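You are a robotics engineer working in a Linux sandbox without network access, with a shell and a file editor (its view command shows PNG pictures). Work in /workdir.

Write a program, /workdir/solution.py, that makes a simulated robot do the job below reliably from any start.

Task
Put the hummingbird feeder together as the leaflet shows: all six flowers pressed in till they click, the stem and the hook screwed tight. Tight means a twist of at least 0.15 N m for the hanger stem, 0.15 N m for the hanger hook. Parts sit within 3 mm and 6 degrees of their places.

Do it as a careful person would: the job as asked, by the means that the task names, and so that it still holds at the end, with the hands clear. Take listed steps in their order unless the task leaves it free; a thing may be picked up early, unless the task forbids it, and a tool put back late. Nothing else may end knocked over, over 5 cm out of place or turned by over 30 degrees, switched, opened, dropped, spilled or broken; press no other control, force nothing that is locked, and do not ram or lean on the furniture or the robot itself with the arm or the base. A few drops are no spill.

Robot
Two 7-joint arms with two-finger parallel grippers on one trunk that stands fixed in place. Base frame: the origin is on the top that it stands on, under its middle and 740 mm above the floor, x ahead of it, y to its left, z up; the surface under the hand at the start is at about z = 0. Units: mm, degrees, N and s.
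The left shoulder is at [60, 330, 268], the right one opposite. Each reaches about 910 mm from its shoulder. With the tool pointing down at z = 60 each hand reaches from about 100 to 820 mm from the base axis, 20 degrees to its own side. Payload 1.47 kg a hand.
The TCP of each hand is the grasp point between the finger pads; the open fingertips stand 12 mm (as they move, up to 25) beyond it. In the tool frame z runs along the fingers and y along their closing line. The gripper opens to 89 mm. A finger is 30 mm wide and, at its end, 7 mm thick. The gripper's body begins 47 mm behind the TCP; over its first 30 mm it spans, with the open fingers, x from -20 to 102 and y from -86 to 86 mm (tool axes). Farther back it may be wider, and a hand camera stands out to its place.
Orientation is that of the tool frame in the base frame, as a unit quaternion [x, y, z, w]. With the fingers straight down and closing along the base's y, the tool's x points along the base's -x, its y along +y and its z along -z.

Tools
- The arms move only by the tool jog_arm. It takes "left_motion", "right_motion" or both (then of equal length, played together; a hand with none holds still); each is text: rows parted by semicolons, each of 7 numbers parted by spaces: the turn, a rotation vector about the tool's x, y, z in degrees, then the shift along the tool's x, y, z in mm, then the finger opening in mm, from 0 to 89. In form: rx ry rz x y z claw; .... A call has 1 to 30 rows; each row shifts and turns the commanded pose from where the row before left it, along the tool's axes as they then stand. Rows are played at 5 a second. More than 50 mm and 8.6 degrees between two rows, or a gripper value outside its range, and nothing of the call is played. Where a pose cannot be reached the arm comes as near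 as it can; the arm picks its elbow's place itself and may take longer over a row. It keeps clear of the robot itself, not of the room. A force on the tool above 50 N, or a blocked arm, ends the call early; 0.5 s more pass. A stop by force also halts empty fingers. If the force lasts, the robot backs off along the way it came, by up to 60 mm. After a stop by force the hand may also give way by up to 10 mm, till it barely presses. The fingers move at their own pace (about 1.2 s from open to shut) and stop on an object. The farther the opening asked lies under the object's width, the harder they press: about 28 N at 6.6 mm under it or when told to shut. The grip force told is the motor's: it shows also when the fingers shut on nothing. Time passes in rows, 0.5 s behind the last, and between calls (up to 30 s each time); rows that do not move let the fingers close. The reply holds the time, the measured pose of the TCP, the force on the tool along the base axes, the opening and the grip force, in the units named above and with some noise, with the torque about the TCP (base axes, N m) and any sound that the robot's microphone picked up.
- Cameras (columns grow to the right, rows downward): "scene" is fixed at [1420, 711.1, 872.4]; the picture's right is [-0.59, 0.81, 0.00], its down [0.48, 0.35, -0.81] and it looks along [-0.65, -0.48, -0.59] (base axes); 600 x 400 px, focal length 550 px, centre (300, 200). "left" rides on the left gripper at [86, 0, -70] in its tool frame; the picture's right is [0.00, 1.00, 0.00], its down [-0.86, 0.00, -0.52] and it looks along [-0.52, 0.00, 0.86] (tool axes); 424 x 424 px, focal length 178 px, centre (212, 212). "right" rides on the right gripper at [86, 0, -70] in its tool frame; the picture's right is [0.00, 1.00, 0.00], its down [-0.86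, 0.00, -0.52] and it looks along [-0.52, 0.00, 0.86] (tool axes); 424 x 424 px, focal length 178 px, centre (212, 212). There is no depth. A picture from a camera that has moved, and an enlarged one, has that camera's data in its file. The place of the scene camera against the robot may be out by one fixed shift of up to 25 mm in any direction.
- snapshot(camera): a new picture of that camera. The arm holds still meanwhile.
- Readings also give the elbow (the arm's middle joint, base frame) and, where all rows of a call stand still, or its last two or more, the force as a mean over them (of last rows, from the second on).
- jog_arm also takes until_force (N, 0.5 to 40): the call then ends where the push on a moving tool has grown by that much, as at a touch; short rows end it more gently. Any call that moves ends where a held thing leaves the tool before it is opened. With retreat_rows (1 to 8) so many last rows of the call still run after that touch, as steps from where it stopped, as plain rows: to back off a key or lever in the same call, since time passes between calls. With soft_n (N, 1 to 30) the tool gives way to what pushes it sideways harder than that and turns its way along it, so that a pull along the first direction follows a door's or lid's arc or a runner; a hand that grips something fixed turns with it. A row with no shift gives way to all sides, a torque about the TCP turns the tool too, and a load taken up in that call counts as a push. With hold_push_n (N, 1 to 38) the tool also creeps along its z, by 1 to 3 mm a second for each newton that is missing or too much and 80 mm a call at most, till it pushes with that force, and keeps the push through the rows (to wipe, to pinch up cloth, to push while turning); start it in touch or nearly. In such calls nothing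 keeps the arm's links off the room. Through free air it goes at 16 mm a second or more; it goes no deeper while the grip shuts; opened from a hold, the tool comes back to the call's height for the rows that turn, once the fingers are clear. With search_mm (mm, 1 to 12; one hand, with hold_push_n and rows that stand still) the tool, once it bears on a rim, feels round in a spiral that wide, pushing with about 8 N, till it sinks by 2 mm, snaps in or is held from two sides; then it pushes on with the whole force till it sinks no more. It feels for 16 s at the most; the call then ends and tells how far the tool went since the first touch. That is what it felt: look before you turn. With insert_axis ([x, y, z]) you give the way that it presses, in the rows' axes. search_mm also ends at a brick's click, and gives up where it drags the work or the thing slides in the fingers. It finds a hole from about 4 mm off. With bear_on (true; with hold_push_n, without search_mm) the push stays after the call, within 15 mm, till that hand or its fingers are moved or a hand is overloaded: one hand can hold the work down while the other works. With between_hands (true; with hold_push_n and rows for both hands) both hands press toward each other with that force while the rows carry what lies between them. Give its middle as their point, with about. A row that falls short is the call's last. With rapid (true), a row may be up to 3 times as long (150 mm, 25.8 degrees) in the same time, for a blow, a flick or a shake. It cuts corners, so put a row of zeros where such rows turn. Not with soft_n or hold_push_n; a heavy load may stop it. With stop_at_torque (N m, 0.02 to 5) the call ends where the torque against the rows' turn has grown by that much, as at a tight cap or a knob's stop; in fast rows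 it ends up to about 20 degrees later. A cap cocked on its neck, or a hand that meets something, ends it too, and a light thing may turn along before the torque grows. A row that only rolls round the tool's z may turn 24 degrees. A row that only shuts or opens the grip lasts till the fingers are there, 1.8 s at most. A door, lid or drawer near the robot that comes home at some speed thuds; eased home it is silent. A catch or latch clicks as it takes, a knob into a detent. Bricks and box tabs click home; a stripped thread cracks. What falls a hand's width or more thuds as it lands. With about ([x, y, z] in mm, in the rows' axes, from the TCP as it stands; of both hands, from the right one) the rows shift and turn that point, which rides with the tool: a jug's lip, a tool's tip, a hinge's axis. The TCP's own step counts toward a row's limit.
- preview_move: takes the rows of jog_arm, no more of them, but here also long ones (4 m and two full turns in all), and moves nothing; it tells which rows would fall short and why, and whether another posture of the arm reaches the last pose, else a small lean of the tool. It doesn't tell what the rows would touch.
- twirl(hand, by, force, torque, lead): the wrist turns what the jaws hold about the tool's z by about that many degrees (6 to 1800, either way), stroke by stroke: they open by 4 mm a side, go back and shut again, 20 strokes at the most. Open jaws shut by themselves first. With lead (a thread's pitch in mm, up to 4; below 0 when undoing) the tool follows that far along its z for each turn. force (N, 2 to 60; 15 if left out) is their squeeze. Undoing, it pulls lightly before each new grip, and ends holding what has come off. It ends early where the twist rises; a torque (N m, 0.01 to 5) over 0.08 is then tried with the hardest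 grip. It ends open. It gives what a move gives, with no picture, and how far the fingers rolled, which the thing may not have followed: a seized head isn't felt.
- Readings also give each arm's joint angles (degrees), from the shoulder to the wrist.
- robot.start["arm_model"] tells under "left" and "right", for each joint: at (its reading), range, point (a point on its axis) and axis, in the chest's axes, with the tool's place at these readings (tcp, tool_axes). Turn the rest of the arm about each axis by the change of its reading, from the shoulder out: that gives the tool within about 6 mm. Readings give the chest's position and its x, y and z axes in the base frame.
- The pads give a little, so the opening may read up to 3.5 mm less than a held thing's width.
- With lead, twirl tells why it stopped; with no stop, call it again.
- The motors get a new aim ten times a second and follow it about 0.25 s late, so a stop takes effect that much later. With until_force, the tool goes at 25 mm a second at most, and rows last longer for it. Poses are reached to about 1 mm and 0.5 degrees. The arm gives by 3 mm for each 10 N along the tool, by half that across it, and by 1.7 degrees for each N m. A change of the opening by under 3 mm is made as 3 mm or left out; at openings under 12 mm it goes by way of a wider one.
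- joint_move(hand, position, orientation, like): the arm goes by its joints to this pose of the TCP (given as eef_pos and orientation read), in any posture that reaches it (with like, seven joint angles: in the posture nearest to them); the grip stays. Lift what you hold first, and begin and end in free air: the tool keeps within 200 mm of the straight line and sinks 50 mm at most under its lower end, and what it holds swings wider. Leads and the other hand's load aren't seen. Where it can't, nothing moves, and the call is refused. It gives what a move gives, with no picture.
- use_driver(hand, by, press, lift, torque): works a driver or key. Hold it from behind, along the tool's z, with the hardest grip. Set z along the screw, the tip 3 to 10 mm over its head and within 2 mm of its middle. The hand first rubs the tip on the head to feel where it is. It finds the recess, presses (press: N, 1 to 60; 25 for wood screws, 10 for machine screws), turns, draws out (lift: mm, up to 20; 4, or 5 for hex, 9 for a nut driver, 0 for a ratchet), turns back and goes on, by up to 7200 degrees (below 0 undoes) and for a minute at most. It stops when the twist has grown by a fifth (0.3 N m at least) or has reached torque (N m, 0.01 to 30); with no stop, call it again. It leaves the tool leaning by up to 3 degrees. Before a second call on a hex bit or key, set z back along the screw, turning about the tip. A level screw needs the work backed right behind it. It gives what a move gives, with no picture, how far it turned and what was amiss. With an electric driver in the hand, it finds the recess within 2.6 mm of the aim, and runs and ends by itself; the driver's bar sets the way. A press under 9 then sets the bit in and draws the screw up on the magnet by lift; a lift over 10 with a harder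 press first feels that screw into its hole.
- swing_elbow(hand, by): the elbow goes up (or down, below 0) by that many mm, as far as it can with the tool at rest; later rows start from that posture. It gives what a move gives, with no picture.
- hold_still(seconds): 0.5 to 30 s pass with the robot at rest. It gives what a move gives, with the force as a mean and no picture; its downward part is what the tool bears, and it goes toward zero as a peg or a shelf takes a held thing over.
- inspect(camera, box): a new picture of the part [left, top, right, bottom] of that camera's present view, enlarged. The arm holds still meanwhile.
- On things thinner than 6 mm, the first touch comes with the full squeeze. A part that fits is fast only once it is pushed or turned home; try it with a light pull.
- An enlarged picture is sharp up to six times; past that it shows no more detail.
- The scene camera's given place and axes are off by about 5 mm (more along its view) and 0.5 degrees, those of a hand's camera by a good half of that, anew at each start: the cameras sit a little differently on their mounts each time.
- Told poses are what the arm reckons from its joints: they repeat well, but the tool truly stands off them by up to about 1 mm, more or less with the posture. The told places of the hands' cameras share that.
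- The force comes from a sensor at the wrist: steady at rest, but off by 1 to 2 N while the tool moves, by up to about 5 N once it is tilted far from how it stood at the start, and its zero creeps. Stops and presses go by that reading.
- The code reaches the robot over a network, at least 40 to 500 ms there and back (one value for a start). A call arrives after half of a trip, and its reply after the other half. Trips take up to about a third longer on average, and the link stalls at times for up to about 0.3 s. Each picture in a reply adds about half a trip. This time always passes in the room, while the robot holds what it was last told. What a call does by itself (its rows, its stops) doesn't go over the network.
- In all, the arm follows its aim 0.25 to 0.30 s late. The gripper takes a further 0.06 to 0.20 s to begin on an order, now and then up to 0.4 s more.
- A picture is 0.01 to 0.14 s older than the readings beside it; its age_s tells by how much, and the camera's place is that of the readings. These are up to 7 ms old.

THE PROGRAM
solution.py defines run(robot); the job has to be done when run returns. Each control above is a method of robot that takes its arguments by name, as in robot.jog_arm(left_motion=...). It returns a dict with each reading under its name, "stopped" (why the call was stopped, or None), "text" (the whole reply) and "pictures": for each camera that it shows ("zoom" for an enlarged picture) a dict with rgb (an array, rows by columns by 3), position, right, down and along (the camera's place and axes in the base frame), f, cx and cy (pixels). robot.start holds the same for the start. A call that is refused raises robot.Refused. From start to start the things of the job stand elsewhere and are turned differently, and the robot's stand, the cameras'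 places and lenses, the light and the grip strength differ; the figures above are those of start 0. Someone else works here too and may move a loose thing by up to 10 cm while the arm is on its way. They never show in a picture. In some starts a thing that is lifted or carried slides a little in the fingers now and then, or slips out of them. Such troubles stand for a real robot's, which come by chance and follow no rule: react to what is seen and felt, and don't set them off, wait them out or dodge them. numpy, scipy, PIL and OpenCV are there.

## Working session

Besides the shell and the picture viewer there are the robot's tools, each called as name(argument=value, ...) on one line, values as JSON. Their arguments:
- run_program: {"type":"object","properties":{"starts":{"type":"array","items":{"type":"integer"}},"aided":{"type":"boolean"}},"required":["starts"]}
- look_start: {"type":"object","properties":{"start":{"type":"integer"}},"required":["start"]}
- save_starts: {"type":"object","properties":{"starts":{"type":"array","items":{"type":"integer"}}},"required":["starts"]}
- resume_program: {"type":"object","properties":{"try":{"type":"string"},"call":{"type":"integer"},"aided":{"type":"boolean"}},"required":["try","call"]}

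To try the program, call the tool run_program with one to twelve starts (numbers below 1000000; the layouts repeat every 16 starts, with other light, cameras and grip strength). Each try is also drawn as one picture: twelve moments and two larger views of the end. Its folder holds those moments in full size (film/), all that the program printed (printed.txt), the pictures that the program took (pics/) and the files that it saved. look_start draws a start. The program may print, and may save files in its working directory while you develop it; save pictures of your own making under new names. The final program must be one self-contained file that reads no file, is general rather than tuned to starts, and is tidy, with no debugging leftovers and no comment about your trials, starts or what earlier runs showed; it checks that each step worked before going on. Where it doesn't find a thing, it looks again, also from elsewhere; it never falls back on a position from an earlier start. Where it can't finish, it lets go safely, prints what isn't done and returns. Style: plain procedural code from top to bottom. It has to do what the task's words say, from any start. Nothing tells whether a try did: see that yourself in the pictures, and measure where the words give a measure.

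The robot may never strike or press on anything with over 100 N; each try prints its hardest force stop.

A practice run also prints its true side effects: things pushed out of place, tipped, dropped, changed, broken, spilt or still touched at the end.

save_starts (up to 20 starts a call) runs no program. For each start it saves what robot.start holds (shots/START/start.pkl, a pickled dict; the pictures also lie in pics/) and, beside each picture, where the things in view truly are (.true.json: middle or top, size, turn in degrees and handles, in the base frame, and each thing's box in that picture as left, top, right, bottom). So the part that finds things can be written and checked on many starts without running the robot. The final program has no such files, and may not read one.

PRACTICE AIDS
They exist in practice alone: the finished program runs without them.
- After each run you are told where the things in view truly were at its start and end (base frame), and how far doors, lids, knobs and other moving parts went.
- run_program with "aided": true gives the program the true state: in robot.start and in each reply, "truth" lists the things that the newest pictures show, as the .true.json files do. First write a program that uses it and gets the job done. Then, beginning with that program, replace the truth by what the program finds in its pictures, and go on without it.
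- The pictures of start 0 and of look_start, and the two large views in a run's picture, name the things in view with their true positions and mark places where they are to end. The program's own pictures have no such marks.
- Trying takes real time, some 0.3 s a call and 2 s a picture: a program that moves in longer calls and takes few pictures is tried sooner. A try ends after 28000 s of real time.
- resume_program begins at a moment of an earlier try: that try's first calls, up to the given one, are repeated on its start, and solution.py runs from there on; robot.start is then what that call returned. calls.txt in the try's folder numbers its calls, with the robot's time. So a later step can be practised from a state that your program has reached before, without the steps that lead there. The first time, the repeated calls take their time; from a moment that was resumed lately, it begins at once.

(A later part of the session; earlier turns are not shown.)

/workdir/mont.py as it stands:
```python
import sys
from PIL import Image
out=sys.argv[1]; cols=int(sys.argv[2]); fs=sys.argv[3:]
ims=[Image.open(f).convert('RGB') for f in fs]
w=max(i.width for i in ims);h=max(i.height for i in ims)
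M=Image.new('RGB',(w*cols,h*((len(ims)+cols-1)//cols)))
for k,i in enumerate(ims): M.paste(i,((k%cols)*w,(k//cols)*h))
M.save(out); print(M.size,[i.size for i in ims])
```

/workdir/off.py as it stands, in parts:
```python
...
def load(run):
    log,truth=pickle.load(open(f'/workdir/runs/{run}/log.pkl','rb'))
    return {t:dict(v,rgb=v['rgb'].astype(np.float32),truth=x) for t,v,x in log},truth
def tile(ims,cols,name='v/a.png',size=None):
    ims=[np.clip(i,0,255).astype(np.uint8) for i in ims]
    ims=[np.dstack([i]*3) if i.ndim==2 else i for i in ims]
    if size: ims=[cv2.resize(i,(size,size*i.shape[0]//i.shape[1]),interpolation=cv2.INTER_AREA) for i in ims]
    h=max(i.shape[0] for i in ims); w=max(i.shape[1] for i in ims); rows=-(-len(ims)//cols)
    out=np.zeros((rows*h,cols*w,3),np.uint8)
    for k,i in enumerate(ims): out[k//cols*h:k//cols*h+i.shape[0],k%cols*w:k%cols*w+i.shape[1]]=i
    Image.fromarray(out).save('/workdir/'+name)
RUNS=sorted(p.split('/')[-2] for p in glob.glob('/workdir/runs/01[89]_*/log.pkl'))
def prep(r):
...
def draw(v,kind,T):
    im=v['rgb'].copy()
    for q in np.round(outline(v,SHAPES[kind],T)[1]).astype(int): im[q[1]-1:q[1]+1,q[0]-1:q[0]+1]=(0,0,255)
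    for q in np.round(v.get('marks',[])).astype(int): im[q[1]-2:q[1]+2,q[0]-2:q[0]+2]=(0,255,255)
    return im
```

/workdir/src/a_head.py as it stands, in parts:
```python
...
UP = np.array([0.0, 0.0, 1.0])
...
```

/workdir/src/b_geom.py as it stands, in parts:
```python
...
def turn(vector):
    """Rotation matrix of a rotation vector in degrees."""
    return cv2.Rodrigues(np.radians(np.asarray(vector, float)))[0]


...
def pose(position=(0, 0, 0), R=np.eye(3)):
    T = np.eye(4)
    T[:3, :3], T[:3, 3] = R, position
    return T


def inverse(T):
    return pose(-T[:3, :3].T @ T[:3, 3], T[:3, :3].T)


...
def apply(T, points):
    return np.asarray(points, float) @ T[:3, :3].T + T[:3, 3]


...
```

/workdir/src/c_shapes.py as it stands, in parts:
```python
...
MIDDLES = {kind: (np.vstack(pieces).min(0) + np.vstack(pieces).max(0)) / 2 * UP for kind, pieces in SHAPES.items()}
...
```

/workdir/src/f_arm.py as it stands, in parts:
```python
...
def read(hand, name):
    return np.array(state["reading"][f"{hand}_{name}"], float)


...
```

run_program(starts=[12,8], aided=true)

```text
start 12: the program ran to its end; ended at 805 s after 498 calls; force stops 0; side effects: none; picture: runs/020_start12/film.png
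truly, at the start (base frame, mm): feeder dish middle [510.0, -106.0, 30.0], turned -12.0 degrees; feeder cover middle [552.0, -496.0, 24.0], turned -145.0 degrees; ant moat middle [391.0, 152.0, 23.0], turned 59.0 degrees; feeder flower middle [724.0, 68.0, 22.0], turned 143.0 degrees; feeder flower middle [542.0, 278.0, 22.0], turned -85.0 degrees; feeder flower middle [684.0, 290.0, 22.0], turned 107.0 degrees; feeder flower middle [558.0, 193.0, 22.0], turned 82.0 degrees; feeder flower middle [725.0, 157.0, 22.0], turned 15.0 degrees; feeder flower middle [430.0, 248.0, 22.0], turned 24.0 degrees; hanger stem middle [493.0, 73.0, 65.0], turned 89.0 degrees; hanger hook middle [489.0, 124.0, 18.0], turned -33.0 degrees; feeder leaflet middle [269.0, -175.0, 133.0], turned 87.0 degrees; white peg board middle [565.0, 157.0, 12.0], turned 89.0 degrees
truly, at the end (base frame, mm): feeder dish middle [511.0, -104.0, 30.0], turned -11.0 degrees; feeder cover middle [511.0, -104.0, 41.0], turned -89.0 degrees; ant moat middle [391.0, 152.0, 23.0], turned 59.0 degrees; feeder flower middle [559.0, -130.0, 44.0], turned 121.0 degrees; feeder flower middle [429.0, 235.0, 22.0], turned -125.0 degrees; feeder flower middle [684.0, 290.0, 22.0], turned 107.0 degrees; feeder flower middle [512.0, -158.0, 44.0], turned 62.0 degrees; feeder flower middle [557.0, -76.0, 44.0], turned -10.0 degrees; feeder flower middle [465.0, -132.0, 44.0], turned -10.0 degrees; hanger stem middle [493.0, 73.0, 65.0], turned 89.0 degrees; hanger hook middle [489.0, 124.0, 18.0], turned -33.0 degrees; white cutting board middle [575.0, -445.0, 5.0], turned 90.0 degrees; feeder leaflet middle [269.0, -175.0, 133.0], turned 87.0 degrees
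.4] F [0.7, -0.6, 0.4] Tz 0.01
   [c459 t748] lower [509.3 -50.8  41.1] depth 1.5 hd -45 tl 0 
     stop [c462 t752] stopped in row 4 (left hand): the force on the tool changed by as much [510.2 -52.6  78.4] F [0.5, -0.8, 0.5] Tz 0.02
   [c462 t752] lower [510.  -52.   41.1] depth 0.5 hd -45 tl 0 
     stop [c465 t756] stopped in row 4 (left hand): the force on the tool changed by as much [511.3 -51.1  77.4] F [0.2, -0.1, 0.5] Tz 0.01
   [c465 t756] lower [511.4 -52.   41.1] depth 1.5 hd -45 tl 0 
     stop [c468 t760] stopped in row 4 (left hand): the force on the tool changed by as much [513.3 -50.   78.5] F [0.3, -0.9, 0.9] Tz 0.01
   [c468 t760] lower [513.2 -49.9  41.1] depth 0.4 hd -45 tl 1 
     stop [c471 t764] stopped in row 4 (left hand): the force on the tool changed by as much [512.8 -49.3  78.3] F [0.4, -0.7, 1.1] Tz 0.02
   [c471 t764] lower [511.8 -48.4  41.1] depth 0.6 hd -45 tl 0 
     stop [c474 t768] stopped in row 4 (left hand): the force on the tool changed by as much [509.7 -48.4  78.5] F [0.6, -0.8, 1.0] Tz 0.02
   [c474 t768] lower [509.8 -48.4  41.1] depth 0.4 hd -45 tl 0 
     stop [c477 t772] stopped in row 4 (left hand): the force on the tool changed by as much [508.5 -49.   78.4] F [0.5, -0.8, 1.0] Tz 0.01
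   [c477 t772] lower [508.4 -49.7  41.1] depth 0.5 hd -45 tl 0 
     stop [c480 t776] stopped in row 4 (left hand): the force on the tool changed by as much [509.1 -52.6  78.3] F [0.6, -0.7, 1.0] Tz 0.01
   [c480 t776] lower [508.3 -51.7  41.1] depth 0.6 hd -45 tl 1 
     stop [c483 t780] stopped in row 4 (left hand): the force on the tool changed by as much [509.9 -52.7  78.4] F [0.4, -0.9, 1.0] Tz 0.01
   [c483 t780] lower [509.6 -53.2  41.1] depth 0.5 hd -45 tl 0 
     stop [c486 t784] stopped in row 4 (left hand): the force on the tool changed by as much [511.8 -53.2  78.3] F [0.6, -0.3, 0.7] Tz 0.02
   [c486 t784] lower [511.6 -53.2  41.1] depth 0.6 hd -45 tl 0 
     stop [c489 t788] stopped in row 4 (left hand): the force on the tool changed by as much [513.7 -52.2  78.3] F [0.6, -1.0, 0.9] Tz 0.02
   [c489 t788] lower [513.1 -51.9  41.1] depth 0.6 hd -45 tl 0 
Trouble: the flower does not go into its place.
== [c490 t789] free_hands
     stop [c494 t798] stopped in row 8 (left hand): the force on the tool changed by as much [431.1 234.4  48.2] F [0.1, -0.4, 0.9] Tz 0.02
   [c496 t801] set_down  
Not done: set the flowers in their holes, press the flowers in, screw the stem tight, put the moat on, screw the hook tight.

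start 8: the program ran to its end; ended at 812 s after 492 calls; force stops 0; side effects: none; picture: runs/020_start8/film.png
truly, at the start (base frame, mm): feeder dish middle [557.0, -72.0, 30.0], turned 28.0 degrees; feeder cover middle [576.0, -442.0, 24.0], turned 86.0 degrees; ant moat middle [620.0, 108.0, 22.0], turned 23.0 degrees; feeder flower middle [537.0, 274.0, 22.0], turned 100.0 degrees; feeder flower middle [398.0, 113.0, 22.0], turned 153.0 degrees; feeder flower middle [525.0, 403.0, 9.0], turned -65.0 degrees; feeder flower middle [443.0, 246.0, 22.0], turned 83.0 degrees; feeder flower middle [423.0, 182.0, 22.0], turned -11.0 degrees; feeder flower middle [687.0, 139.0, 22.0], turned -67.0 degrees; hanger stem middle [469.0, 158.0, 65.0], turned 96.0 degrees; hanger hook middle [387.0, 333.0, 18.0], turned -98.0 degrees; feeder leaflet middle [206.0, 57.0, 133.0], turned 86.0 degrees; white peg board middle [531.0, 249.0, 12.0], turned 96.0 degrees; white cutting board middle [544.0, -352.0, 5.0], turned 90.0 degrees
truly, at the end (base frame, mm): feeder dish middle [565.0, -68.0, 30.0], turned -2.0 degrees; feeder cover middle [565.0, -68.0, 41.0], turned 105.0 degrees; ant moat middle [565.0, -68.0, 144.0], turned 4.0 degrees; feeder flower middle [513.0, -54.0, 44.0], turned 33.0 degrees; feeder flower middle [580.0, -120.0, 44.0], turned 107.0 degrees; feeder flower middle [552.0, -16.0, 44.0], turned 80.0 degrees; feeder flower middle [604.0, -29.0, 44.0], turned 31.0 degrees; feeder flower middle [527.0, -106.0, 44.0], turned -58.0 degrees; feeder flower middle [618.0, -82.0, 43.0], turned -114.0 degrees; hanger stem middle [565.0, -68.0, 109.0], turned 168.0 degrees; hanger hook middle [565.0, -68.0, 186.0], turned 134.0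 degrees; white cutting board middle [544.0, -352.0, 5.0], turned 90.0 degrees
-0.8] tilt 1 
   [c397 t626] lower [561.7 -68.6 165. ] depth 36.9 hd -45 tl 24 
== [c399 t629] screw_hook_on
   [c403 t635] locate right d076 cover [561.1, -68.3, 27.8] tilt 1.0 agree 0.77 moved [ 0.  -0.   0.1] TRUE d=[ 0.3  0.7 -3.5] tilt 0 
   [c415 t659] pick left (5.6, -96, -8, 3) w 21.7 hd -10 tl 7 d078 hook [414.5, 330.0, 23.8] tilt 100.8 agree 0.90 moved [ 1.  -0.1  0. ] 
   [c416 t659] measure_held d079 hook agree 0.93 shift(tool) [ 0.1 -0.3  0.1] axis change 1.5 w 21.7 TRUE d=[2.3 0.4 0. ] tilt 102 
   [c422 t671] measure_held d080 hook agree 0.89 shift(tool) [-0.1  0.   0. ] axis change 0.5 w 21.7 TRUE d=[ 0.6  0.7 -2.7] tilt 30 
   [c430 t681] measure_held d081 hook agree 0.80 shift(tool) [ 0.5  0.3 -0.3] axis change 0.9 w 4.7 TRUE d=[-0.7 -0.6 -2.8] tilt 30 
   [c432 t688] hand_over  
   [c432 t688] fetch  
   [c434 t692] measure_held d082 hook agree 0.83 shift(tool) [-0.2  0.2 -0.1] axis change 0.2 w 4.7 TRUE d=[ 1.5 -0.9 -2.1] tilt 1 
   [c435 t692] find_stud d083 stud [560.5, -69.0, 165.3] tilt 0.0 agree 0.86 moved [-0.6 -0.8  0. ] 
   [c438 t697] borne -0.80 z 216.0 j7 -150 
     stop [c440 t700] stopped in row 5 (right hand): the force on the tool changed by as muc [560.7 -69.2 207.5] F [0.9, -0.3, -0.2] Tz 0.0
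   [c440 t700] lower [560.5 -69.  165.3] depth 3.8 hd 180 tl 1 
   [c442 t709] twist by 300 z 206.9 j7 140 F [ 2.3 -0.9  3.6] T [-0.01, 0.07, 0.01] w 4.7 
   [c444 t712] borne -5.30 z 210.3 j7 140 
   [c450 t725] twist by 194 z 207.4 j7 153 F [-3.  -0.9  6.3] T [-0.05, 0.19, 0.03] w 4.7 
   [c456 t739] twist by 181 z 207.5 j7 153 F [3.2 0.8 5.3] T [-0.09, 0.08, 0.02] w 4.7 
   [c462 t752] twist by 180 z 207.4 j7 153 F [-0.9  0.5  4.8] T [-0.1, 0.25, 0.02] w 4.7 
   [c468 t764] twist by 180 z 208.1 j7 154 F [2.  1.3 5.4] T [-0.1, 0.29, 0.01] w 4.7 
   [c474 t776] twist by 179 z 208.7 j7 153 F [ 0.2 -0.8  4.9] T [-0.07, 0.21, 0.01] w 4.7 
   [c480 t790] twist by 181 z 208.0 j7 153 F [1.5 1.6 5.2] T [-0.16, 0.27, 0.01] w 4.7 
     stop [c486 t801] stopped in row 9 (right hand): the torque grew by the amount asked; th [562.6 -69.3 207.8] F [-0.2, -0.6, 0.1] Tz -0.05
   [c486 t801] twist by 180 z 207.8 j7 55 F [-0.2 -0.6  0.1] T [-0.05, 0.05, -0.05] w 4.7 
     stop [c488 t805] stopped in row 6 (right hand): the torque grew by the amount asked; th [564.  -67.2 207.5] F [-0.6, 0.1, 0.5] Tz -0.05
   [c488 t805] twist by 75 z 207.5 j7 69 F [-0.6  0.1  0.5] T [-0.05, 0.13, -0.05] w 4.7 
== [c491 t809] free_hands
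The feeder is put together.
```

```bash
cd /workdir
grep -v "stop \[" runs/020_start12/printed.txt | cut -c1-190 | head -90
```

```text
== [c0 t0] survey
== [c12 t21] put_cover_on
   [c14 t24] locate right d001 cover [549.7, -495.1, 11.5] tilt 1.3 agree 0.98 moved [ 0.2 -0.1  0.6] TRUE d=[-2.1  0.8 -2.8] tilt 0 
   [c25 t43] calibrate right [0.36, 2.93, 4.81, 0.28, -0.04, 1.1] d002 cover [552.4, -497.0, 10.0] tilt 0.4 agree 0.94 moved [ 2.7 -1.9 -1.5] 
   [c28 t48] locate right d003 dish [510.4, -105.7, -0.1] tilt 0.2 agree 0.90 moved [-0.  0. -0.] TRUE d=[0.5 0.2 1.9] tilt 0 
   [c36 t64] pick right (21, 0, 0, 6) w 32.0 hd -26 tl 0 d004 cover [552.0, -497.4, 10.2] tilt 0.2 agree 0.97 moved [-0.4 -0.5  0.2] 
   [c36 t64] fetch  
   [c40 t71] measure_held d005 cover agree 0.83 shift(tool) [-0.1  0.3  0.2] axis change 0.5 w 32.0 TRUE d=[ 0.2 -0.5 -4. ] tilt 0 
   [c42 t76] lower [ 510.4 -105.7   51.7] depth 25.0 hd 30 tl 1 
   [c43 t76] find_stud d006 stud [513.1, -105.2, 59.8] tilt 0.0 agree 0.81 moved [2.7 0.5 0. ] 
== [c45 t80] set_flowers
   [c49 t86] locate left d007 cover [512.2, -102.0, 28.4] tilt 1.1 agree 0.98 moved [ 0.2 -0.2  0.7] TRUE d=[ 1.4  1.9 -2.9] tilt 0 
   [c58 t102] calibrate left [-0.61, 1.39, 2.85, -0.07, 0.12, -0.59] d008 cover [511.5, -104.3, 28.2] tilt 0.5 agree 0.98 moved [-0.7 -2.3 -0.2] 
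   [c62 t106] locate left d009 cover [511.4, -104.7, 28.1] tilt 0.3 agree 0.99 moved [ 0. -0. -0.] TRUE d=[ 0.4 -0.8 -3.2] tilt 0 
   [c66 t112] examine d011 stem [493.0, 73.1, 8.9] tilt 0.3 agree 0.79 TRUE d=[-0.3  0.1 -0.9] tilt 0 
   [c66 t112] open_holes open 6 filled [] 
   [c73 t123] examine d013 flower [723.2, 67.8, 8.6] tilt 1.4 agree 0.94 TRUE d=[-0.6 -0.3 -1.9] tilt 0 
   [c77 t130] examine d014 flower [724.2, 157.0, 10.4] tilt 2.5 agree 0.95 TRUE d=[-0.3 -0.1 -0. ] tilt 0 
   [c81 t138] examine d015 flower [684.6, 290.1, 11.4] tilt 1.0 agree 0.91 TRUE d=[ 0.5 -0.   1. ] tilt 0 
   [c85 t145] examine d016 flower [558.3, 193.2, 10.4] tilt 1.6 agree 0.91 TRUE d=[ 0.   0.1 -0. ] tilt 0 
   [c89 t152] examine d017 flower [542.8, 279.1, 11.1] tilt 2.8 agree 0.91 TRUE d=[0.4 0.7 0.6] tilt 0 
   [c93 t159] examine d018 flower [429.6, 248.2, 10.2] tilt 0.8 agree 0.90 TRUE d=[-0.4 -0.  -0.3] tilt 0 
   [c97 t166] examine d019 hook [503.1, 146.7, 21.4] tilt 100.7 agree 0.84 TRUE d=[-0.4  1.2 -1.5] tilt 101 
   [c101 t174] examine d020 moat [396.8, 151.3, 8.8] tilt 23.4 agree 0.98 TRUE d=[-0.2 -0.5 -0.4] tilt 23 
   [c109 t190] pick left (19, 12, 0, 6) w 28.8 hd -18 tl 10 d021 flower [722.6, 68.0, 8.7] tilt 1.6 agree 0.97 moved [-0.6  0.2  0.1] 
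   [c109 t190] fetch  
   [c113 t197] measure_held d022 flower agree 0.79 shift(tool) [-0.8  0.5 -0.4] axis change 1.0 w 28.8 TRUE d=[-1.2  0.7 -1.2] tilt 2 
   [c116 t202] lower [ 558.7 -131.    40.4] depth 1.7 hd -45 tl 13 
   [c119 t206] lower [ 560.1 -131.    40.4] depth 1.7 hd -45 tl 13 
   [c122 t210] lower [ 559.4 -129.8   40.4] depth 1.7 hd -45 tl 13 
   [c125 t214] lower [ 558.  -129.8   40.4] depth 6.8 hd -45 tl 13 
   [c131 t223] locate left d023 cover [511.9, -105.0, 28.1] tilt 0.3 agree 0.93 moved [ 0. -0.  0.] TRUE d=[-0.1 -0.  -3.2] tilt 0 
   [c131 t223] open_holes open 5 filled [(np.float64(35.6), 1)] 
   [c138 t233] examine d026 hook [503.3, 146.9, 22.3] tilt 100.8 agree 0.84 TRUE d=[-0.1  1.4 -0.6] tilt 101 
   [c146 t248] pick left (19, 0, 0, 6) w 28.2 hd -22 tl 1 d027 flower [558.0, 193.1, 10.4] tilt 1.5 agree 0.94 moved [-0.3 -0.2  0. ] 
   [c146 t248] fetch  
   [c150 t253] measure_held d028 flower agree 0.71 shift(tool) [-0.   0.4 -0.1] axis change 1.6 w 28.2 TRUE d=[ 0.7 -0.6  0.9] tilt 2 
   [c153 t258] lower [ 512.9 -158.9   40.3] depth 6.7 hd -45 tl 2 
   [c159 t266] locate left d029 cover [512.0, -104.3, 27.7] tilt 0.3 agree 0.88 moved [-0.   0.  -0.1] TRUE d=[-0.   0.6 -3.5] tilt 0 
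   [c159 t266] open_holes open 4 filled [(np.float64(34.8), 2), (np.float64(35.2), 1)] 
   [c166 t278] examine d032 hook [503.9, 146.5, 22.6] tilt 100.6 agree 0.83 TRUE d=[ 0.3  1.  -0.2] tilt 101 
   [c174 t294] pick left (19, 0, 0, 6) w 28.2 hd -18 tl 2 d033 flower [723.9, 157.0, 10.5] tilt 2.5 agree 0.96 moved [-0.3 -0.   0. ] 
   [c174 t294] fetch  
   [c178 t299] measure_held d034 flower agree 0.70 shift(tool) [0.4 0.4 0. ] axis change 0.2 w 28.2 TRUE d=[0.3 0.2 0.4] tilt 3 
   [c181 t304] lower [558.1 -76.7  40.4] depth 6.9 hd -45 tl 0 
   [c187 t312] locate left d035 cover [512.4, -104.2, 27.8] tilt 0.4 agree 0.84 moved [ 0. -0.  0.] TRUE d=[ 0.4  0.7 -3.4] tilt 0 
   [c187 t312] open_holes open 3 filled [(np.float64(35.2), 1), (np.float64(34.9), 2), (np.float64(35.3), 1)] 
   [c194 t322] examine d038 hook [503.5, 146.5, 22.5] tilt 100.7 agree 0.84 TRUE d=[-0.   1.  -0.4] tilt 101 
   [c202 t338] pick left (19, 0, 0, 6) w 27.5 hd -9 tl 1 d039 flower [429.6, 248.0, 10.2] tilt 0.8 agree 0.94 moved [ 0.  -0.2  0. ] 
   [c202 t338] fetch  
   [c206 t345] measure_held d040 flower agree 0.72 shift(tool) [-0.1  0.3 -0.1] axis change 1.4 w 27.5 TRUE d=[ 0.3 -0.4  0.3] tilt 0 
   [c209 t350] lower [ 465.9 -133.1   40.1] depth 6.1 hd -45 tl 1 
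   [c215 t358] locate left d041 cover [511.9, -105.4, 28.2] tilt 0.6 agree 0.80 moved [ 0.1 -0.   0.1] TRUE d=[-0.1 -0.5 -3.1] tilt 0 
   [c215 t358] open_holes open 2 filled [(np.float64(36.1), 1), (np.float64(34.6), 2), (np.float64(35.3), 2), (np.float64(35.7), 1)] 
   [c222 t368] examine d044 hook [503.9, 146.7, 22.8] tilt 100.9 agree 0.82 TRUE d=[ 0.4  1.3 -0.2] tilt 101 
   [c230 t383] pick left (19, 0, 0, 6) w 28.5 hd -5 tl 3 d045 flower [542.5, 278.7, 11.1] tilt 2.7 agree 0.93 moved [-0.3 -0.4  0. ] 
   [c230 t383] fetch  
   [c234 t388] measure_held d046 flower agree 0.70 shift(tool) [0.2 0.7 0.1] axis change 1.6 w 28.5 TRUE d=[ 1.1 -1.1  1.3] tilt 3 
   [c237 t393] lower [511.4 -51.3  41.2] depth 6.5 hd -45 tl 2 
   [c243 t401] locate left d047 cover [512.2, -105.2, 27.9] tilt 0.5 agree 0.76 moved [-0.1  0.  -0.1] TRUE d=[ 0.2 -0.3 -3.4] tilt 0 
   [c247 t407] examine d049 flower [510.3, -50.7, 32.9] tilt 1.8 agree 0.91 TRUE d=[-0.4  0.1  0.4] tilt 0 
   [c247 t407] open_holes open 2 filled [(np.float64(35.8), 1), (np.float64(33.9), 2), (np.float64(34.6), 2), (np.float64(35.6), 1)] 
   [c254 t418] examine d051 hook [503.8, 146.8, 23.2] tilt 101.0 agree 0.83 TRUE d=[0.2 1.4 0.2] tilt 101 
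   [c256 t422] examine NOTHING at [551.4 -76.5  22. ] d051 
   [c264 t438] pick left (19, 0, 0, 6) w 28.5 hd -43 tl 2 d052 flower [510.3, -50.7, 33.0] tilt 1.8 agree 0.93 moved [-0.  -0.1  0.1] 
   [c264 t438] fetch  
   [c268 t443] measure_held d053 flower agree 0.70 shift(tool) [0.4 0.4 0. ] axis change 0.3 w 28.5 TRUE d=[ 0.1 -0.2  0.4] tilt 2 
   [c271 t447] lower [511.1 -51.3  40.9] depth 1.7 hd -45 tl 0 
   [c274 t451] lower [512.5 -51.3  40.9] depth 0.3 hd -45 tl 0 
   [c277 t456] lower [511.8 -50.1  40.9] depth 1.8 hd -45 tl 1 
   [c280 t460] lower [510.4 -50.1  40.9] depth 1.1 hd -45 tl 0 
   [c283 t464] lower [509.7 -51.3  40.9] depth 2.0 hd -45 tl 0 
   [c286 t468] lower [510.4 -52.5  40.9] depth 0.3 hd -45 tl 1 
   [c289 t472] lower [511.8 -52.5  40.9] depth 0.4 hd -45 tl 0 
   [c292 t476] lower [513.5 -50.4  40.9] depth 0.3 hd -45 tl 0 
   [c295 t480] lower [512.2 -49.   40.9] depth 0.4 hd -45 tl 0 
   [c298 t484] lower [510.2 -48.9  40.9] depth 0.2 hd -45 tl 1 
   [c301 t488] lower [508.7 -50.2  40.9] depth 0.6 hd -45 tl 0 
   [c304 t492] lower [508.7 -52.2  40.9] depth 0.8 hd -45 tl 0 
   [c307 t496] lower [510.  -53.7  40.9] depth 0.5 hd -45 tl 1 
   [c310 t500] lower [512.  -53.8  40.9] depth 0.7 hd -45 tl 0 
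   [c313 t504] lower [513.5 -52.4  40.9] depth 0.7 hd -45 tl 0 
Trouble: the flower does not go into its place.
   [c320 t516] set_down  
   [c325 t527] locate left d054 cover [512.0, -104.8, 28.1] tilt 0.5 agree 0.80 moved [ 0.  -0.   0.1] TRUE d=[ 1.   0.1 -3.2] tilt 0 
   [c325 t527] open_holes open 2 filled [(np.float64(35.8), 1), (np.float64(34.1), 2), (np.float64(34.9), 2), (np.float64(35.7), 1)] 
   [c332 t538] examine d057 flower [429.8, 235.1, 10.8] tilt 0.9 agree 0.91 TRUE d=[0.6 0.  0.4] tilt 0 
   [c336 t545] examine d058 hook [503.7, 146.6, 22.3] tilt 100.5 agree 0.84 TRUE d=[ 0.2  1.1 -0.5] tilt 101 
   [c344 t561] pick left (19, 0, 0, 6) w 28.5 hd -12 tl 1 d059 flower [429.3, 234.7, 10.8] tilt 0.7 agree 0.93 moved [-0.5 -0.4  0. ] 
   [c344 t561] fetch  
```

View /workdir/runs/020_start8/film.png

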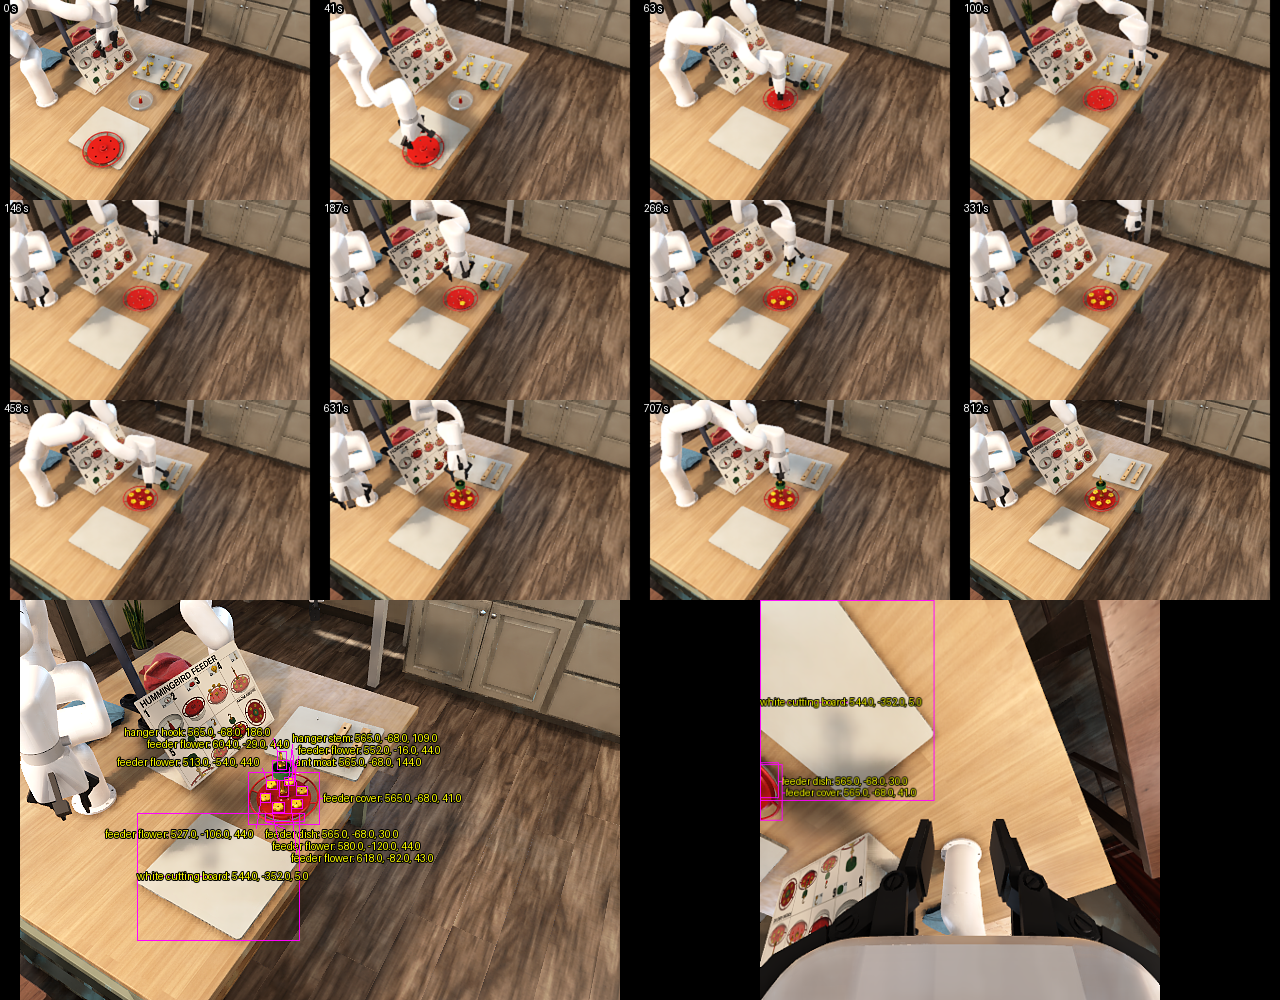

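```bash
cd /workdir && sed -n '/press_flowers/,/screw_hook_on/p' runs/020_start8/printed.txt | cut -c1-200 | sed 's/stopped in row/r/; s/the force on the tool changed by as muc/force/'; grep -h "snap\|lower" runs/020_start8/printed.txt | head -20 | cut -c1-150; grep -i "snap\|TRUE" runs/01[01]_start0/printed.txt | cut -c1-250 | tail -12; python3 mont.py v/a.png 4 runs/020_start12/d0{22,28,46,53,41,47}*.jpg runs/020_start12/d006*.jpg runs/020_start12/d025*.jpg
```

```text
== [c244 t360] press_flowers
   [c252 t372] locate right d050 cover [557.2, -70.8, 27.2] tilt 1.0 agree 0.73 moved [ 0.  -0.   0.2] TRUE d=[-0.6  0.2 -4.1] tilt 0 
   [c256 t376] examine d052 flower [595.9, -107.3, 34.9] tilt 2.2 agree 0.92 TRUE d=[0.1 0.3 2.4] tilt 0 
   [c260 t383] examine d053 flower [608.9, -56.3, 33.9] tilt 2.3 agree 0.92 TRUE d=[0.3 0.6 1.4] tilt 0 
   [c264 t389] examine d054 flower [542.8, -123.1, 33.7] tilt 2.9 agree 0.92 TRUE d=[-0.6 -0.   1.3] tilt 0 
   [c268 t395] examine d055 flower [570.6, -18.8, 33.9] tilt 2.1 agree 0.92 TRUE d=[0.  0.4 1.4] tilt 0 
   [c272 t402] examine d056 flower [504.8, -84.5, 33.8] tilt 1.9 agree 0.92 TRUE d=[0.2 0.4 1.4] tilt 0 
   [c276 t408] examine d057 flower [518.9, -32.7, 33.7] tilt 1.9 agree 0.91 TRUE d=[-0.7  0.3  1.3] tilt 0 
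   [c276 t408] open_holes open 0 filled [] 
   [c280 t414] locate left d058 cover [558.0, -70.4, 27.4] tilt 1.0 agree 0.98 moved [ 0.  -0.   0.1] TRUE d=[ 0.1  0.6 -3.8] tilt 0 
   [c280 t414] open_holes open 0 filled [(np.float64(35.5), 2), (np.float64(34.1), 2), (np.float64(33.8), 2), (np.float64(32.7), 3), (np.float64(34.3), 4), (np.float64(36.0), 1)] 
   [c287 t423] locate right d060 cover [557.7, -70.7, 27.7] tilt 1.0 agree 0.73 moved [0.  0.  0.1] TRUE d=[-0.2  0.2 -3.6] tilt 0 
   [c291 t428] examine d062 flower [595.4, -108.3, 33.9] tilt 2.1 agree 0.92 TRUE d=[-0.3 -0.6  1.4] tilt 0 
   [c295 t434] examine d063 flower [543.3, -123.2, 34.0] tilt 3.0 agree 0.92 TRUE d=[-0.1 -0.   1.5] tilt 0 
   [c299 t440] examine d064 flower [570.8, -18.6, 34.5] tilt 1.9 agree 0.92 TRUE d=[0.2 0.4 2. ] tilt 0 
   [c303 t447] examine d065 flower [504.8, -85.0, 33.8] tilt 2.1 agree 0.93 TRUE d=[0.2 0.1 1.4] tilt 0 
   [c307 t453] examine d066 flower [519.4, -32.7, 33.9] tilt 1.8 agree 0.92 TRUE d=[-0.2  0.4  1.4] tilt 0 
   [c307 t453] open_holes open 1 filled [(np.float64(28.5), 8)] 
     stop [c311 t462] r 10 (right hand): the force on the tool changed by as mu [609.  -53.7  78.8] F [-0.7, -0.1, 1.0] Tz 0.0
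      [c311 t462] ['heard: snap']
== [c312 t463] screw_stem_on
   [c316 t468] locate right d067 cover [558.2, -70.7, 27.9] tilt 1.0 agree 0.91 moved [0.  0.  0.1] TRUE d=[ 0.4  0.3 -3.4] tilt 0 
   [c329 t489] pick right (73.3, 0, 0, 16) w 19.5 hd 57 tl 0 d069 stem [468.9, 157.3, 8.2] tilt 0.3 agree 0.73 moved [-0.8 -0.6  0. ] 
   [c329 t489] fetch  
   [c333 t495] measure_held d070 stem agree 0.93 shift(tool) [ 0.6  0.2 -0. ] axis change 0.3 w 19.5 TRUE d=[ 1.4 -0.1 -0.7] tilt 0 
   [c334 t495] find_stud d071 stud [557.6, -71.4, 60.7] tilt 0.0 agree 0.73 moved [-0.6 -0.7  0. ] 
   [c337 t501] borne -1.50 z 147.3 j7 -149 
     stop [c339 t503] r 5 (right hand): force [558.7 -71.2 141.5] F [0.3, 0.0, 0.1] Tz 0.0
   [c339 t503] lower [557.6 -71.4  60.7] depth 0.9 hd 178 tl 0 
   [c341 t512] twist by 300 z 140.5 j7 135 F [ 0.7 -0.1  4.2] T [-0.01, 0.13, 0.03] w 19.2 
   [c343 t515] borne -4.50 z 144.3 j7 135 
   [c349 t530] twist by 305 z 140.7 j7 143 F [-0.7 -0.2  5.9] T [0.02, 0.11, 0.03] w 19.2 
   [c355 t547] twist by 303 z 140.0 j7 143 F [-1.5 -0.6  6.2] T [0.03, -0.04, 0.03] w 19.5 
   [c361 t564] twist by 304 z 139.1 j7 143 F [-1.6 -0.3  6.3] T [-0.01, -0.08, 0.02] w 19.2 
     stop [c367 t579] r 24 (right hand): the torque grew by the amount asked; t [557.9 -72.1 138.1] F [-0.7, -0.6, -0.2] Tz -0.02
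   [c367 t579] twist by 302 z 138.1 j7 88 F [-0.7 -0.6 -0.2] T [-0.05, -0.01, -0.02] w 19.5 
     stop [c373 t590] r 5 (right hand): the torque grew by the amount asked; th [560.6 -69.3 137.4] F [-0.6, -0.5, -0.4] Tz -0.07
   [c373 t590] twist by 75 z 137.4 j7 -135 F [-0.6 -0.5 -0.4] T [0.06, 0.04, -0.07] w 19.5 
== [c376 t594] put_moat_on
   [c380 t602] locate left d072 cover [561.3, -68.2, 27.5] tilt 0.9 agree 0.91 moved [ 0.   0.  -0.2] TRUE d=[ 0.5  0.8 -3.8] tilt 0 
   [c391 t618] pick left (19, 24, 0, 11) w 55.2 hd -60 tl 10 d074 moat [620.3, 114.3, 7.5] tilt 23.0 agree 0.99 moved [ 0.3  0.1 -0. ] 
   [c391 t618] fetch  
   [c394 t621] measure_held d075 moat agree 0.95 shift(tool) [ 0.2 -0.4  0.2] axis change 0.5 w 55.2 TRUE d=[ 0.7  0.7 -0.8] tilt 1 
   [c397 t626] lower [561.7 -68.6 165. ] depth 36.9 hd -45 tl 24 
== [c399 t629] screw_hook_on
   [c42 t64] lower [557.4 -71.4  51.8] depth 23.1 hd 30 tl 1 
== [c45 t67] set_flowers
   [c69 t100] examine d012 flower [688.0, 139.1, 9.9] tilt 1.7 agree 0.96 TRUE d=[ 0.8  0.4 -0.6] tilt 0 
   [c73 t106] examine d013 flower [398.2, 112.7, 9.3] tilt 1.5 agree 0.95 TRUE d=[ 0.4 -0.1 -1.1] tilt 0 
   [c81 t120] examine d015 flower [537.8, 274.8, 9.5] tilt 2.0 agree 0.95 TRUE d=[ 0.5  0.7 -1. ] tilt 0 
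   [c85 t127] examine d016 flower [532.6, 398.8, 2.3] tilt 56.1 agree 0.93 TRUE d=[-0.3  1.2 -0.3] tilt 58 
   [c89 t133] examine d017 flower [423.7, 182.7, 9.8] tilt 2.1 agree 0.94 TRUE d=[ 0.3  0.8 -0.6] tilt 0 
   [c93 t139] examine d018 flower [443.7, 245.5, 10.1] tilt 2.8 agree 0.93 TRUE d=[ 0.1 -0.4 -0.4] tilt 0 
   [c109 t168] pick left (19, 0, 0, 6) w 27.9 hd -24 tl 1 d021 flower [398.5, 112.6, 9.4] tilt 1.6 agree 0.97 moved [ 0.3 -0.1  0.1] 
   [c113 t174] measure_held d022 flower agree 0.74 shift(tool) [ 0.3 -0.2  0. ] axis change 0.9 w 27.6 TRUE d=[ 1.2 -0.3 -0.7] tilt 1 
   [c116 t178] lower [ 596.9 -108.8   38.7] depth 6.5 hd -45 tl 1 
   [c133 t202] pick left (19, 0, 0, 6) w 28.8 hd -13 tl 2 d026 flower [688.3, 139.2, 9.9] tilt 1.5 agree 0.97 moved [0.3 0.1 0. ] 
   [c137 t206] measure_held d027 flower agree 0.91 shift(tool) [ 0.2 -0.4 -0. ] axis change 0.3 w 28.8 TRUE d=[ 1.2 -0.4 -0. ] tilt 2 
   [c140 t210] lower [610.6 -56.7  38.7] depth 6.3 hd -30 tl 0 
   [c157 t234] pick left (19, 0, 0, 6) w 28.5 hd -17 tl 2 d031 flower [423.7, 182.6, 9.8] tilt 1.9 agree 0.96 moved [ 0.1 -0.1  0. ] 
   [c161 t242] measure_held d032 flower agree 0.91 shift(tool) [ 0.2 -0.3 -0. ] axis change 0.7 w 27.6 TRUE d=[ 1.   0.8 -0.4] tilt 2 
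   [c164 t246] lower [ 544.6 -122.3   38.6] depth 6.5 hd -30 tl 1 
   [c181 t269] pick left (19, 0, 0, 6) w 28.8 hd -7 tl 3 d036 flower [443.8, 245.9, 10.1] tilt 2.6 agree 0.96 moved [0.2 0.4 0. ] 
   [c185 t274] measure_held d037 flower agree 0.92 shift(tool) [ 0.2 -0.3  0. ] axis change 0.8 w 28.8 TRUE d=[ 1.4  0.5 -0.3] tilt 3 
   [c188 t278] lower [571.9 -18.   38.7] depth 6.3 hd -30 tl 1 
runs/011_start0/printed.txt:   TRUE feeder flower [364.0, 298.0, 22.0] 148.0 0 [10.0, 33.0]
runs/011_start0/printed.txt:   TRUE feeder flower [365.0, 194.0, 19.0] 84.0 59 [1.0, 37.0]
runs/011_start0/printed.txt:   TRUE feeder flower [593.0, 33.0, 44.0] -98.0 0 [32.0, 55.0]
runs/011_start0/printed.txt:   TRUE feeder flower [664.0, 431.0, 22.0] 134.0 0 [10.0, 33.0]
runs/011_start0/printed.txt: t 129.1 [593.7  32.4  78.5] hd 29.8 tl 0.0 F [0.9, 0.4, 1.0] T [0.0, 0.05, -0.01] w 0.0 21.9 ['heard: snap', "stopped in row 13 (right hand): the force on the tool changed by as much as was asked; the commanded pose now l
runs/011_start0/printed.txt:   TRUE feeder cover [556.0, -6.0, 41.0] 106.0 0 [27.0, 54.0]
runs/011_start0/printed.txt:   TRUE feeder flower [600.0, 166.0, 22.0] 27.0 0 [10.0, 33.0]
runs/011_start0/printed.txt:   TRUE feeder flower [541.0, 46.0, 43.0] 97.0 0 [31.0, 54.0]
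runs/011_start0/printed.txt:   TRUE feeder flower [364.0, 298.0, 22.0] 148.0 0 [10.0, 33.0]
runs/011_start0/printed.txt:   TRUE feeder flower [365.0, 194.0, 19.0] 84.0 59 [1.0, 37.0]
runs/011_start0/printed.txt:   TRUE feeder flower [593.0, 33.0, 43.0] -98.0 0 [31.0, 54.0]
runs/011_start0/printed.txt:   TRUE feeder flower [664.0, 431.0, 22.0] 134.0 0 [10.0, 33.0]
(1696, 848) [(424, 424), (424, 424), (424, 424), (424, 424), (424, 424), (424, 424), (424, 424), (424, 424)]
```

View /workdir/v/a.png

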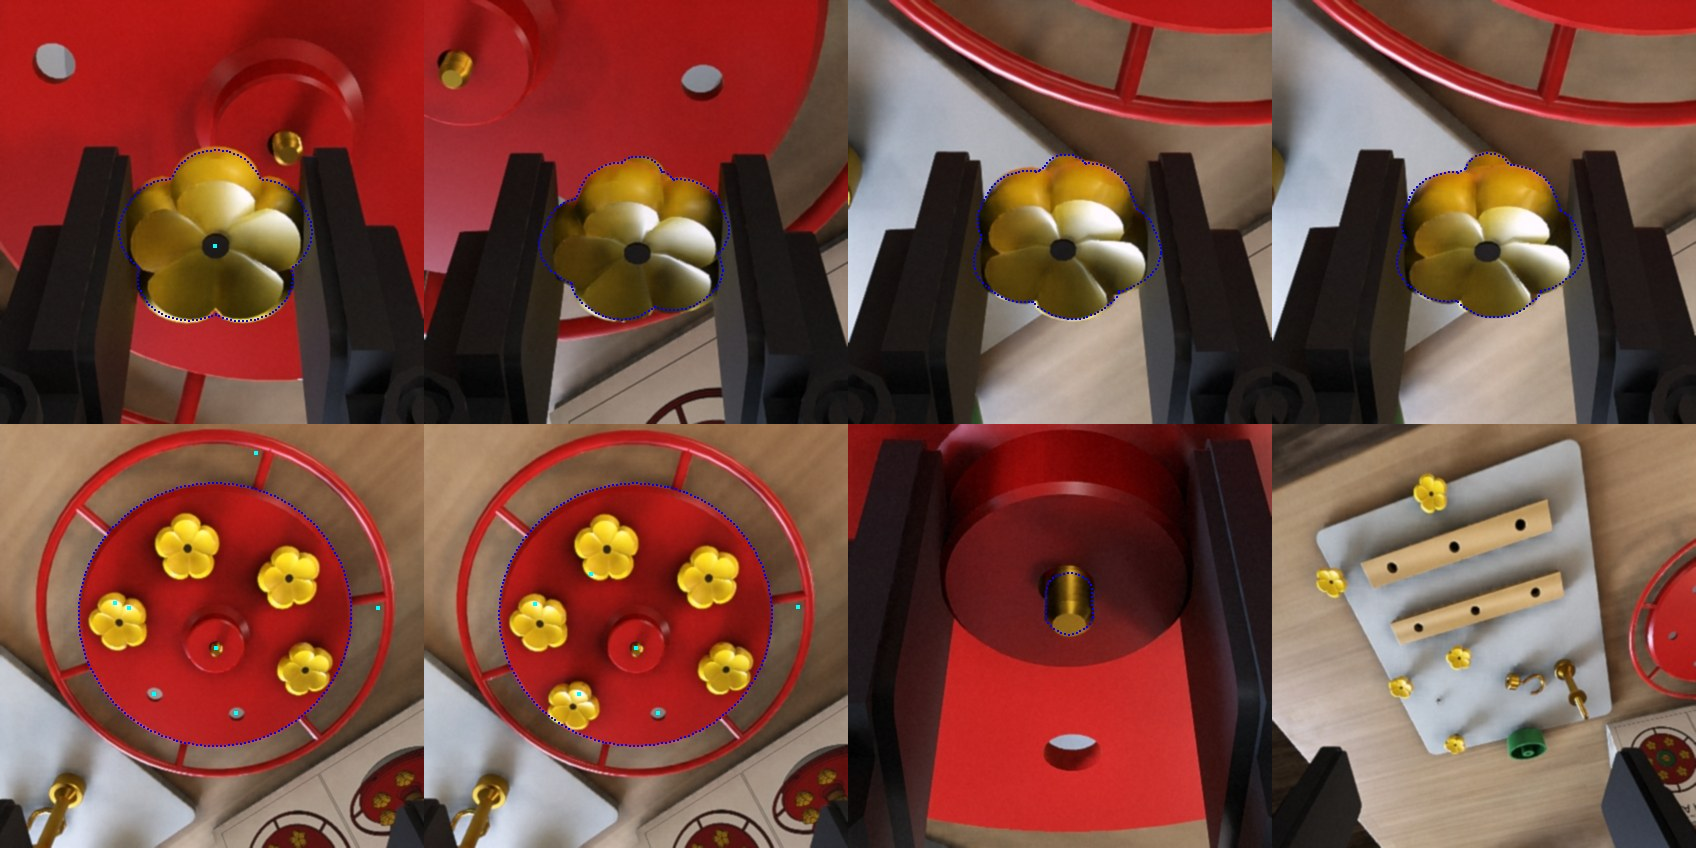

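```bash
cd /workdir
cat > t11.py <<'E'
exec(open('/workdir/off.py').read())
fits=pickle.load(open('v/fits.pkl','rb'))
ims=[np.array(Image.open(glob.glob('runs/020_start8/d050*')[0]))]
for n,kind in((22,'flower'),(26,'flower'),(30,'flower'),(25,'flower'),(32,'flower'),(25,'hook'),(27,'hook'),(18,'hook'),(21,'hook'),(31,'hook'),(19,'hook')):
    r=[x for x in RUNS if x.endswith('start%d'%n)][0]; L,T=prep(r)
    b=[t for t in T if 'peg' in t['name']][0]; B=pose([*b['centre'][:2],0],turn(UP*(b['yaw']-90)))
    c=[(k,inverse(B)@F) for (rr,k),F in fits.items() if rr==r and k.startswith(kind) and F[2,2]<.9]
    k,F=min(c,key=lambda c:np.hypot(c[1][0,3]-75,c[1][1,3]/2)); print(n%16,k,apply(F,MIDDLES[kind]),np.round(F[:3,2],2).tolist(),np.round(F[:3,0],2).tolist(),np.round(B[:2,3]))
    ims.append(draw(L[k],kind,B@F))
tile(ims,6,size=300)
E
python3 t11.py
```

```text
6 flower 6 b [66.9 81.7 19.3] [0.62, -0.58, 0.53] [0.71, 0.13, -0.69] [570. 155.]
10 flower 8 b [  7.2 148.5  13. ] [-0.82, 0.57, 0.04] [-0.05, -0.01, -1.0] [570. 205.]
14 flower 4 b [77.4 35.5 19.6] [-0.84, 0.09, 0.54] [-0.49, -0.55, -0.68] [570. 155.]
9 flower 5 b [-15.5  54.6  18.8] [-0.39, -0.76, 0.52] [-0.24, -0.46, -0.86] [570. 105.]
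0 flower 0 b [ -73.2 -157.6   10. ] [0.69, -0.51, 0.51] [0.7, 0.67, -0.26] [520. 305.]
9 hook 8 b [-80.1 140.7  11.9] [-0.79, -0.62, 0.06] [0.62, -0.78, 0.05] [570. 105.]
11 hook 7 b [-107.8  132.4   13. ] [-0.36, -0.93, 0.1] [0.92, -0.37, -0.13] [521. 307.]
2 hook 8 b [156.9 143.3  10. ] [-0.96, 0.26, -0.05] [-0.09, -0.16, 0.98] [522. 298.]
5 hook 5 b [-129.    26.2   16.6] [0.9, -0.39, -0.18] [0.37, 0.92, -0.12] [471. 203.]
15 hook 6 b [143.7  35.4  16.1] [0.15, -0.97, -0.18] [0.97, 0.18, -0.15] [570. 155.]
3 hook 4 b [ 74.5 -41.1  16.7] [0.19, 0.96, -0.19] [-0.98, 0.16, -0.14] [570. 205.]
```

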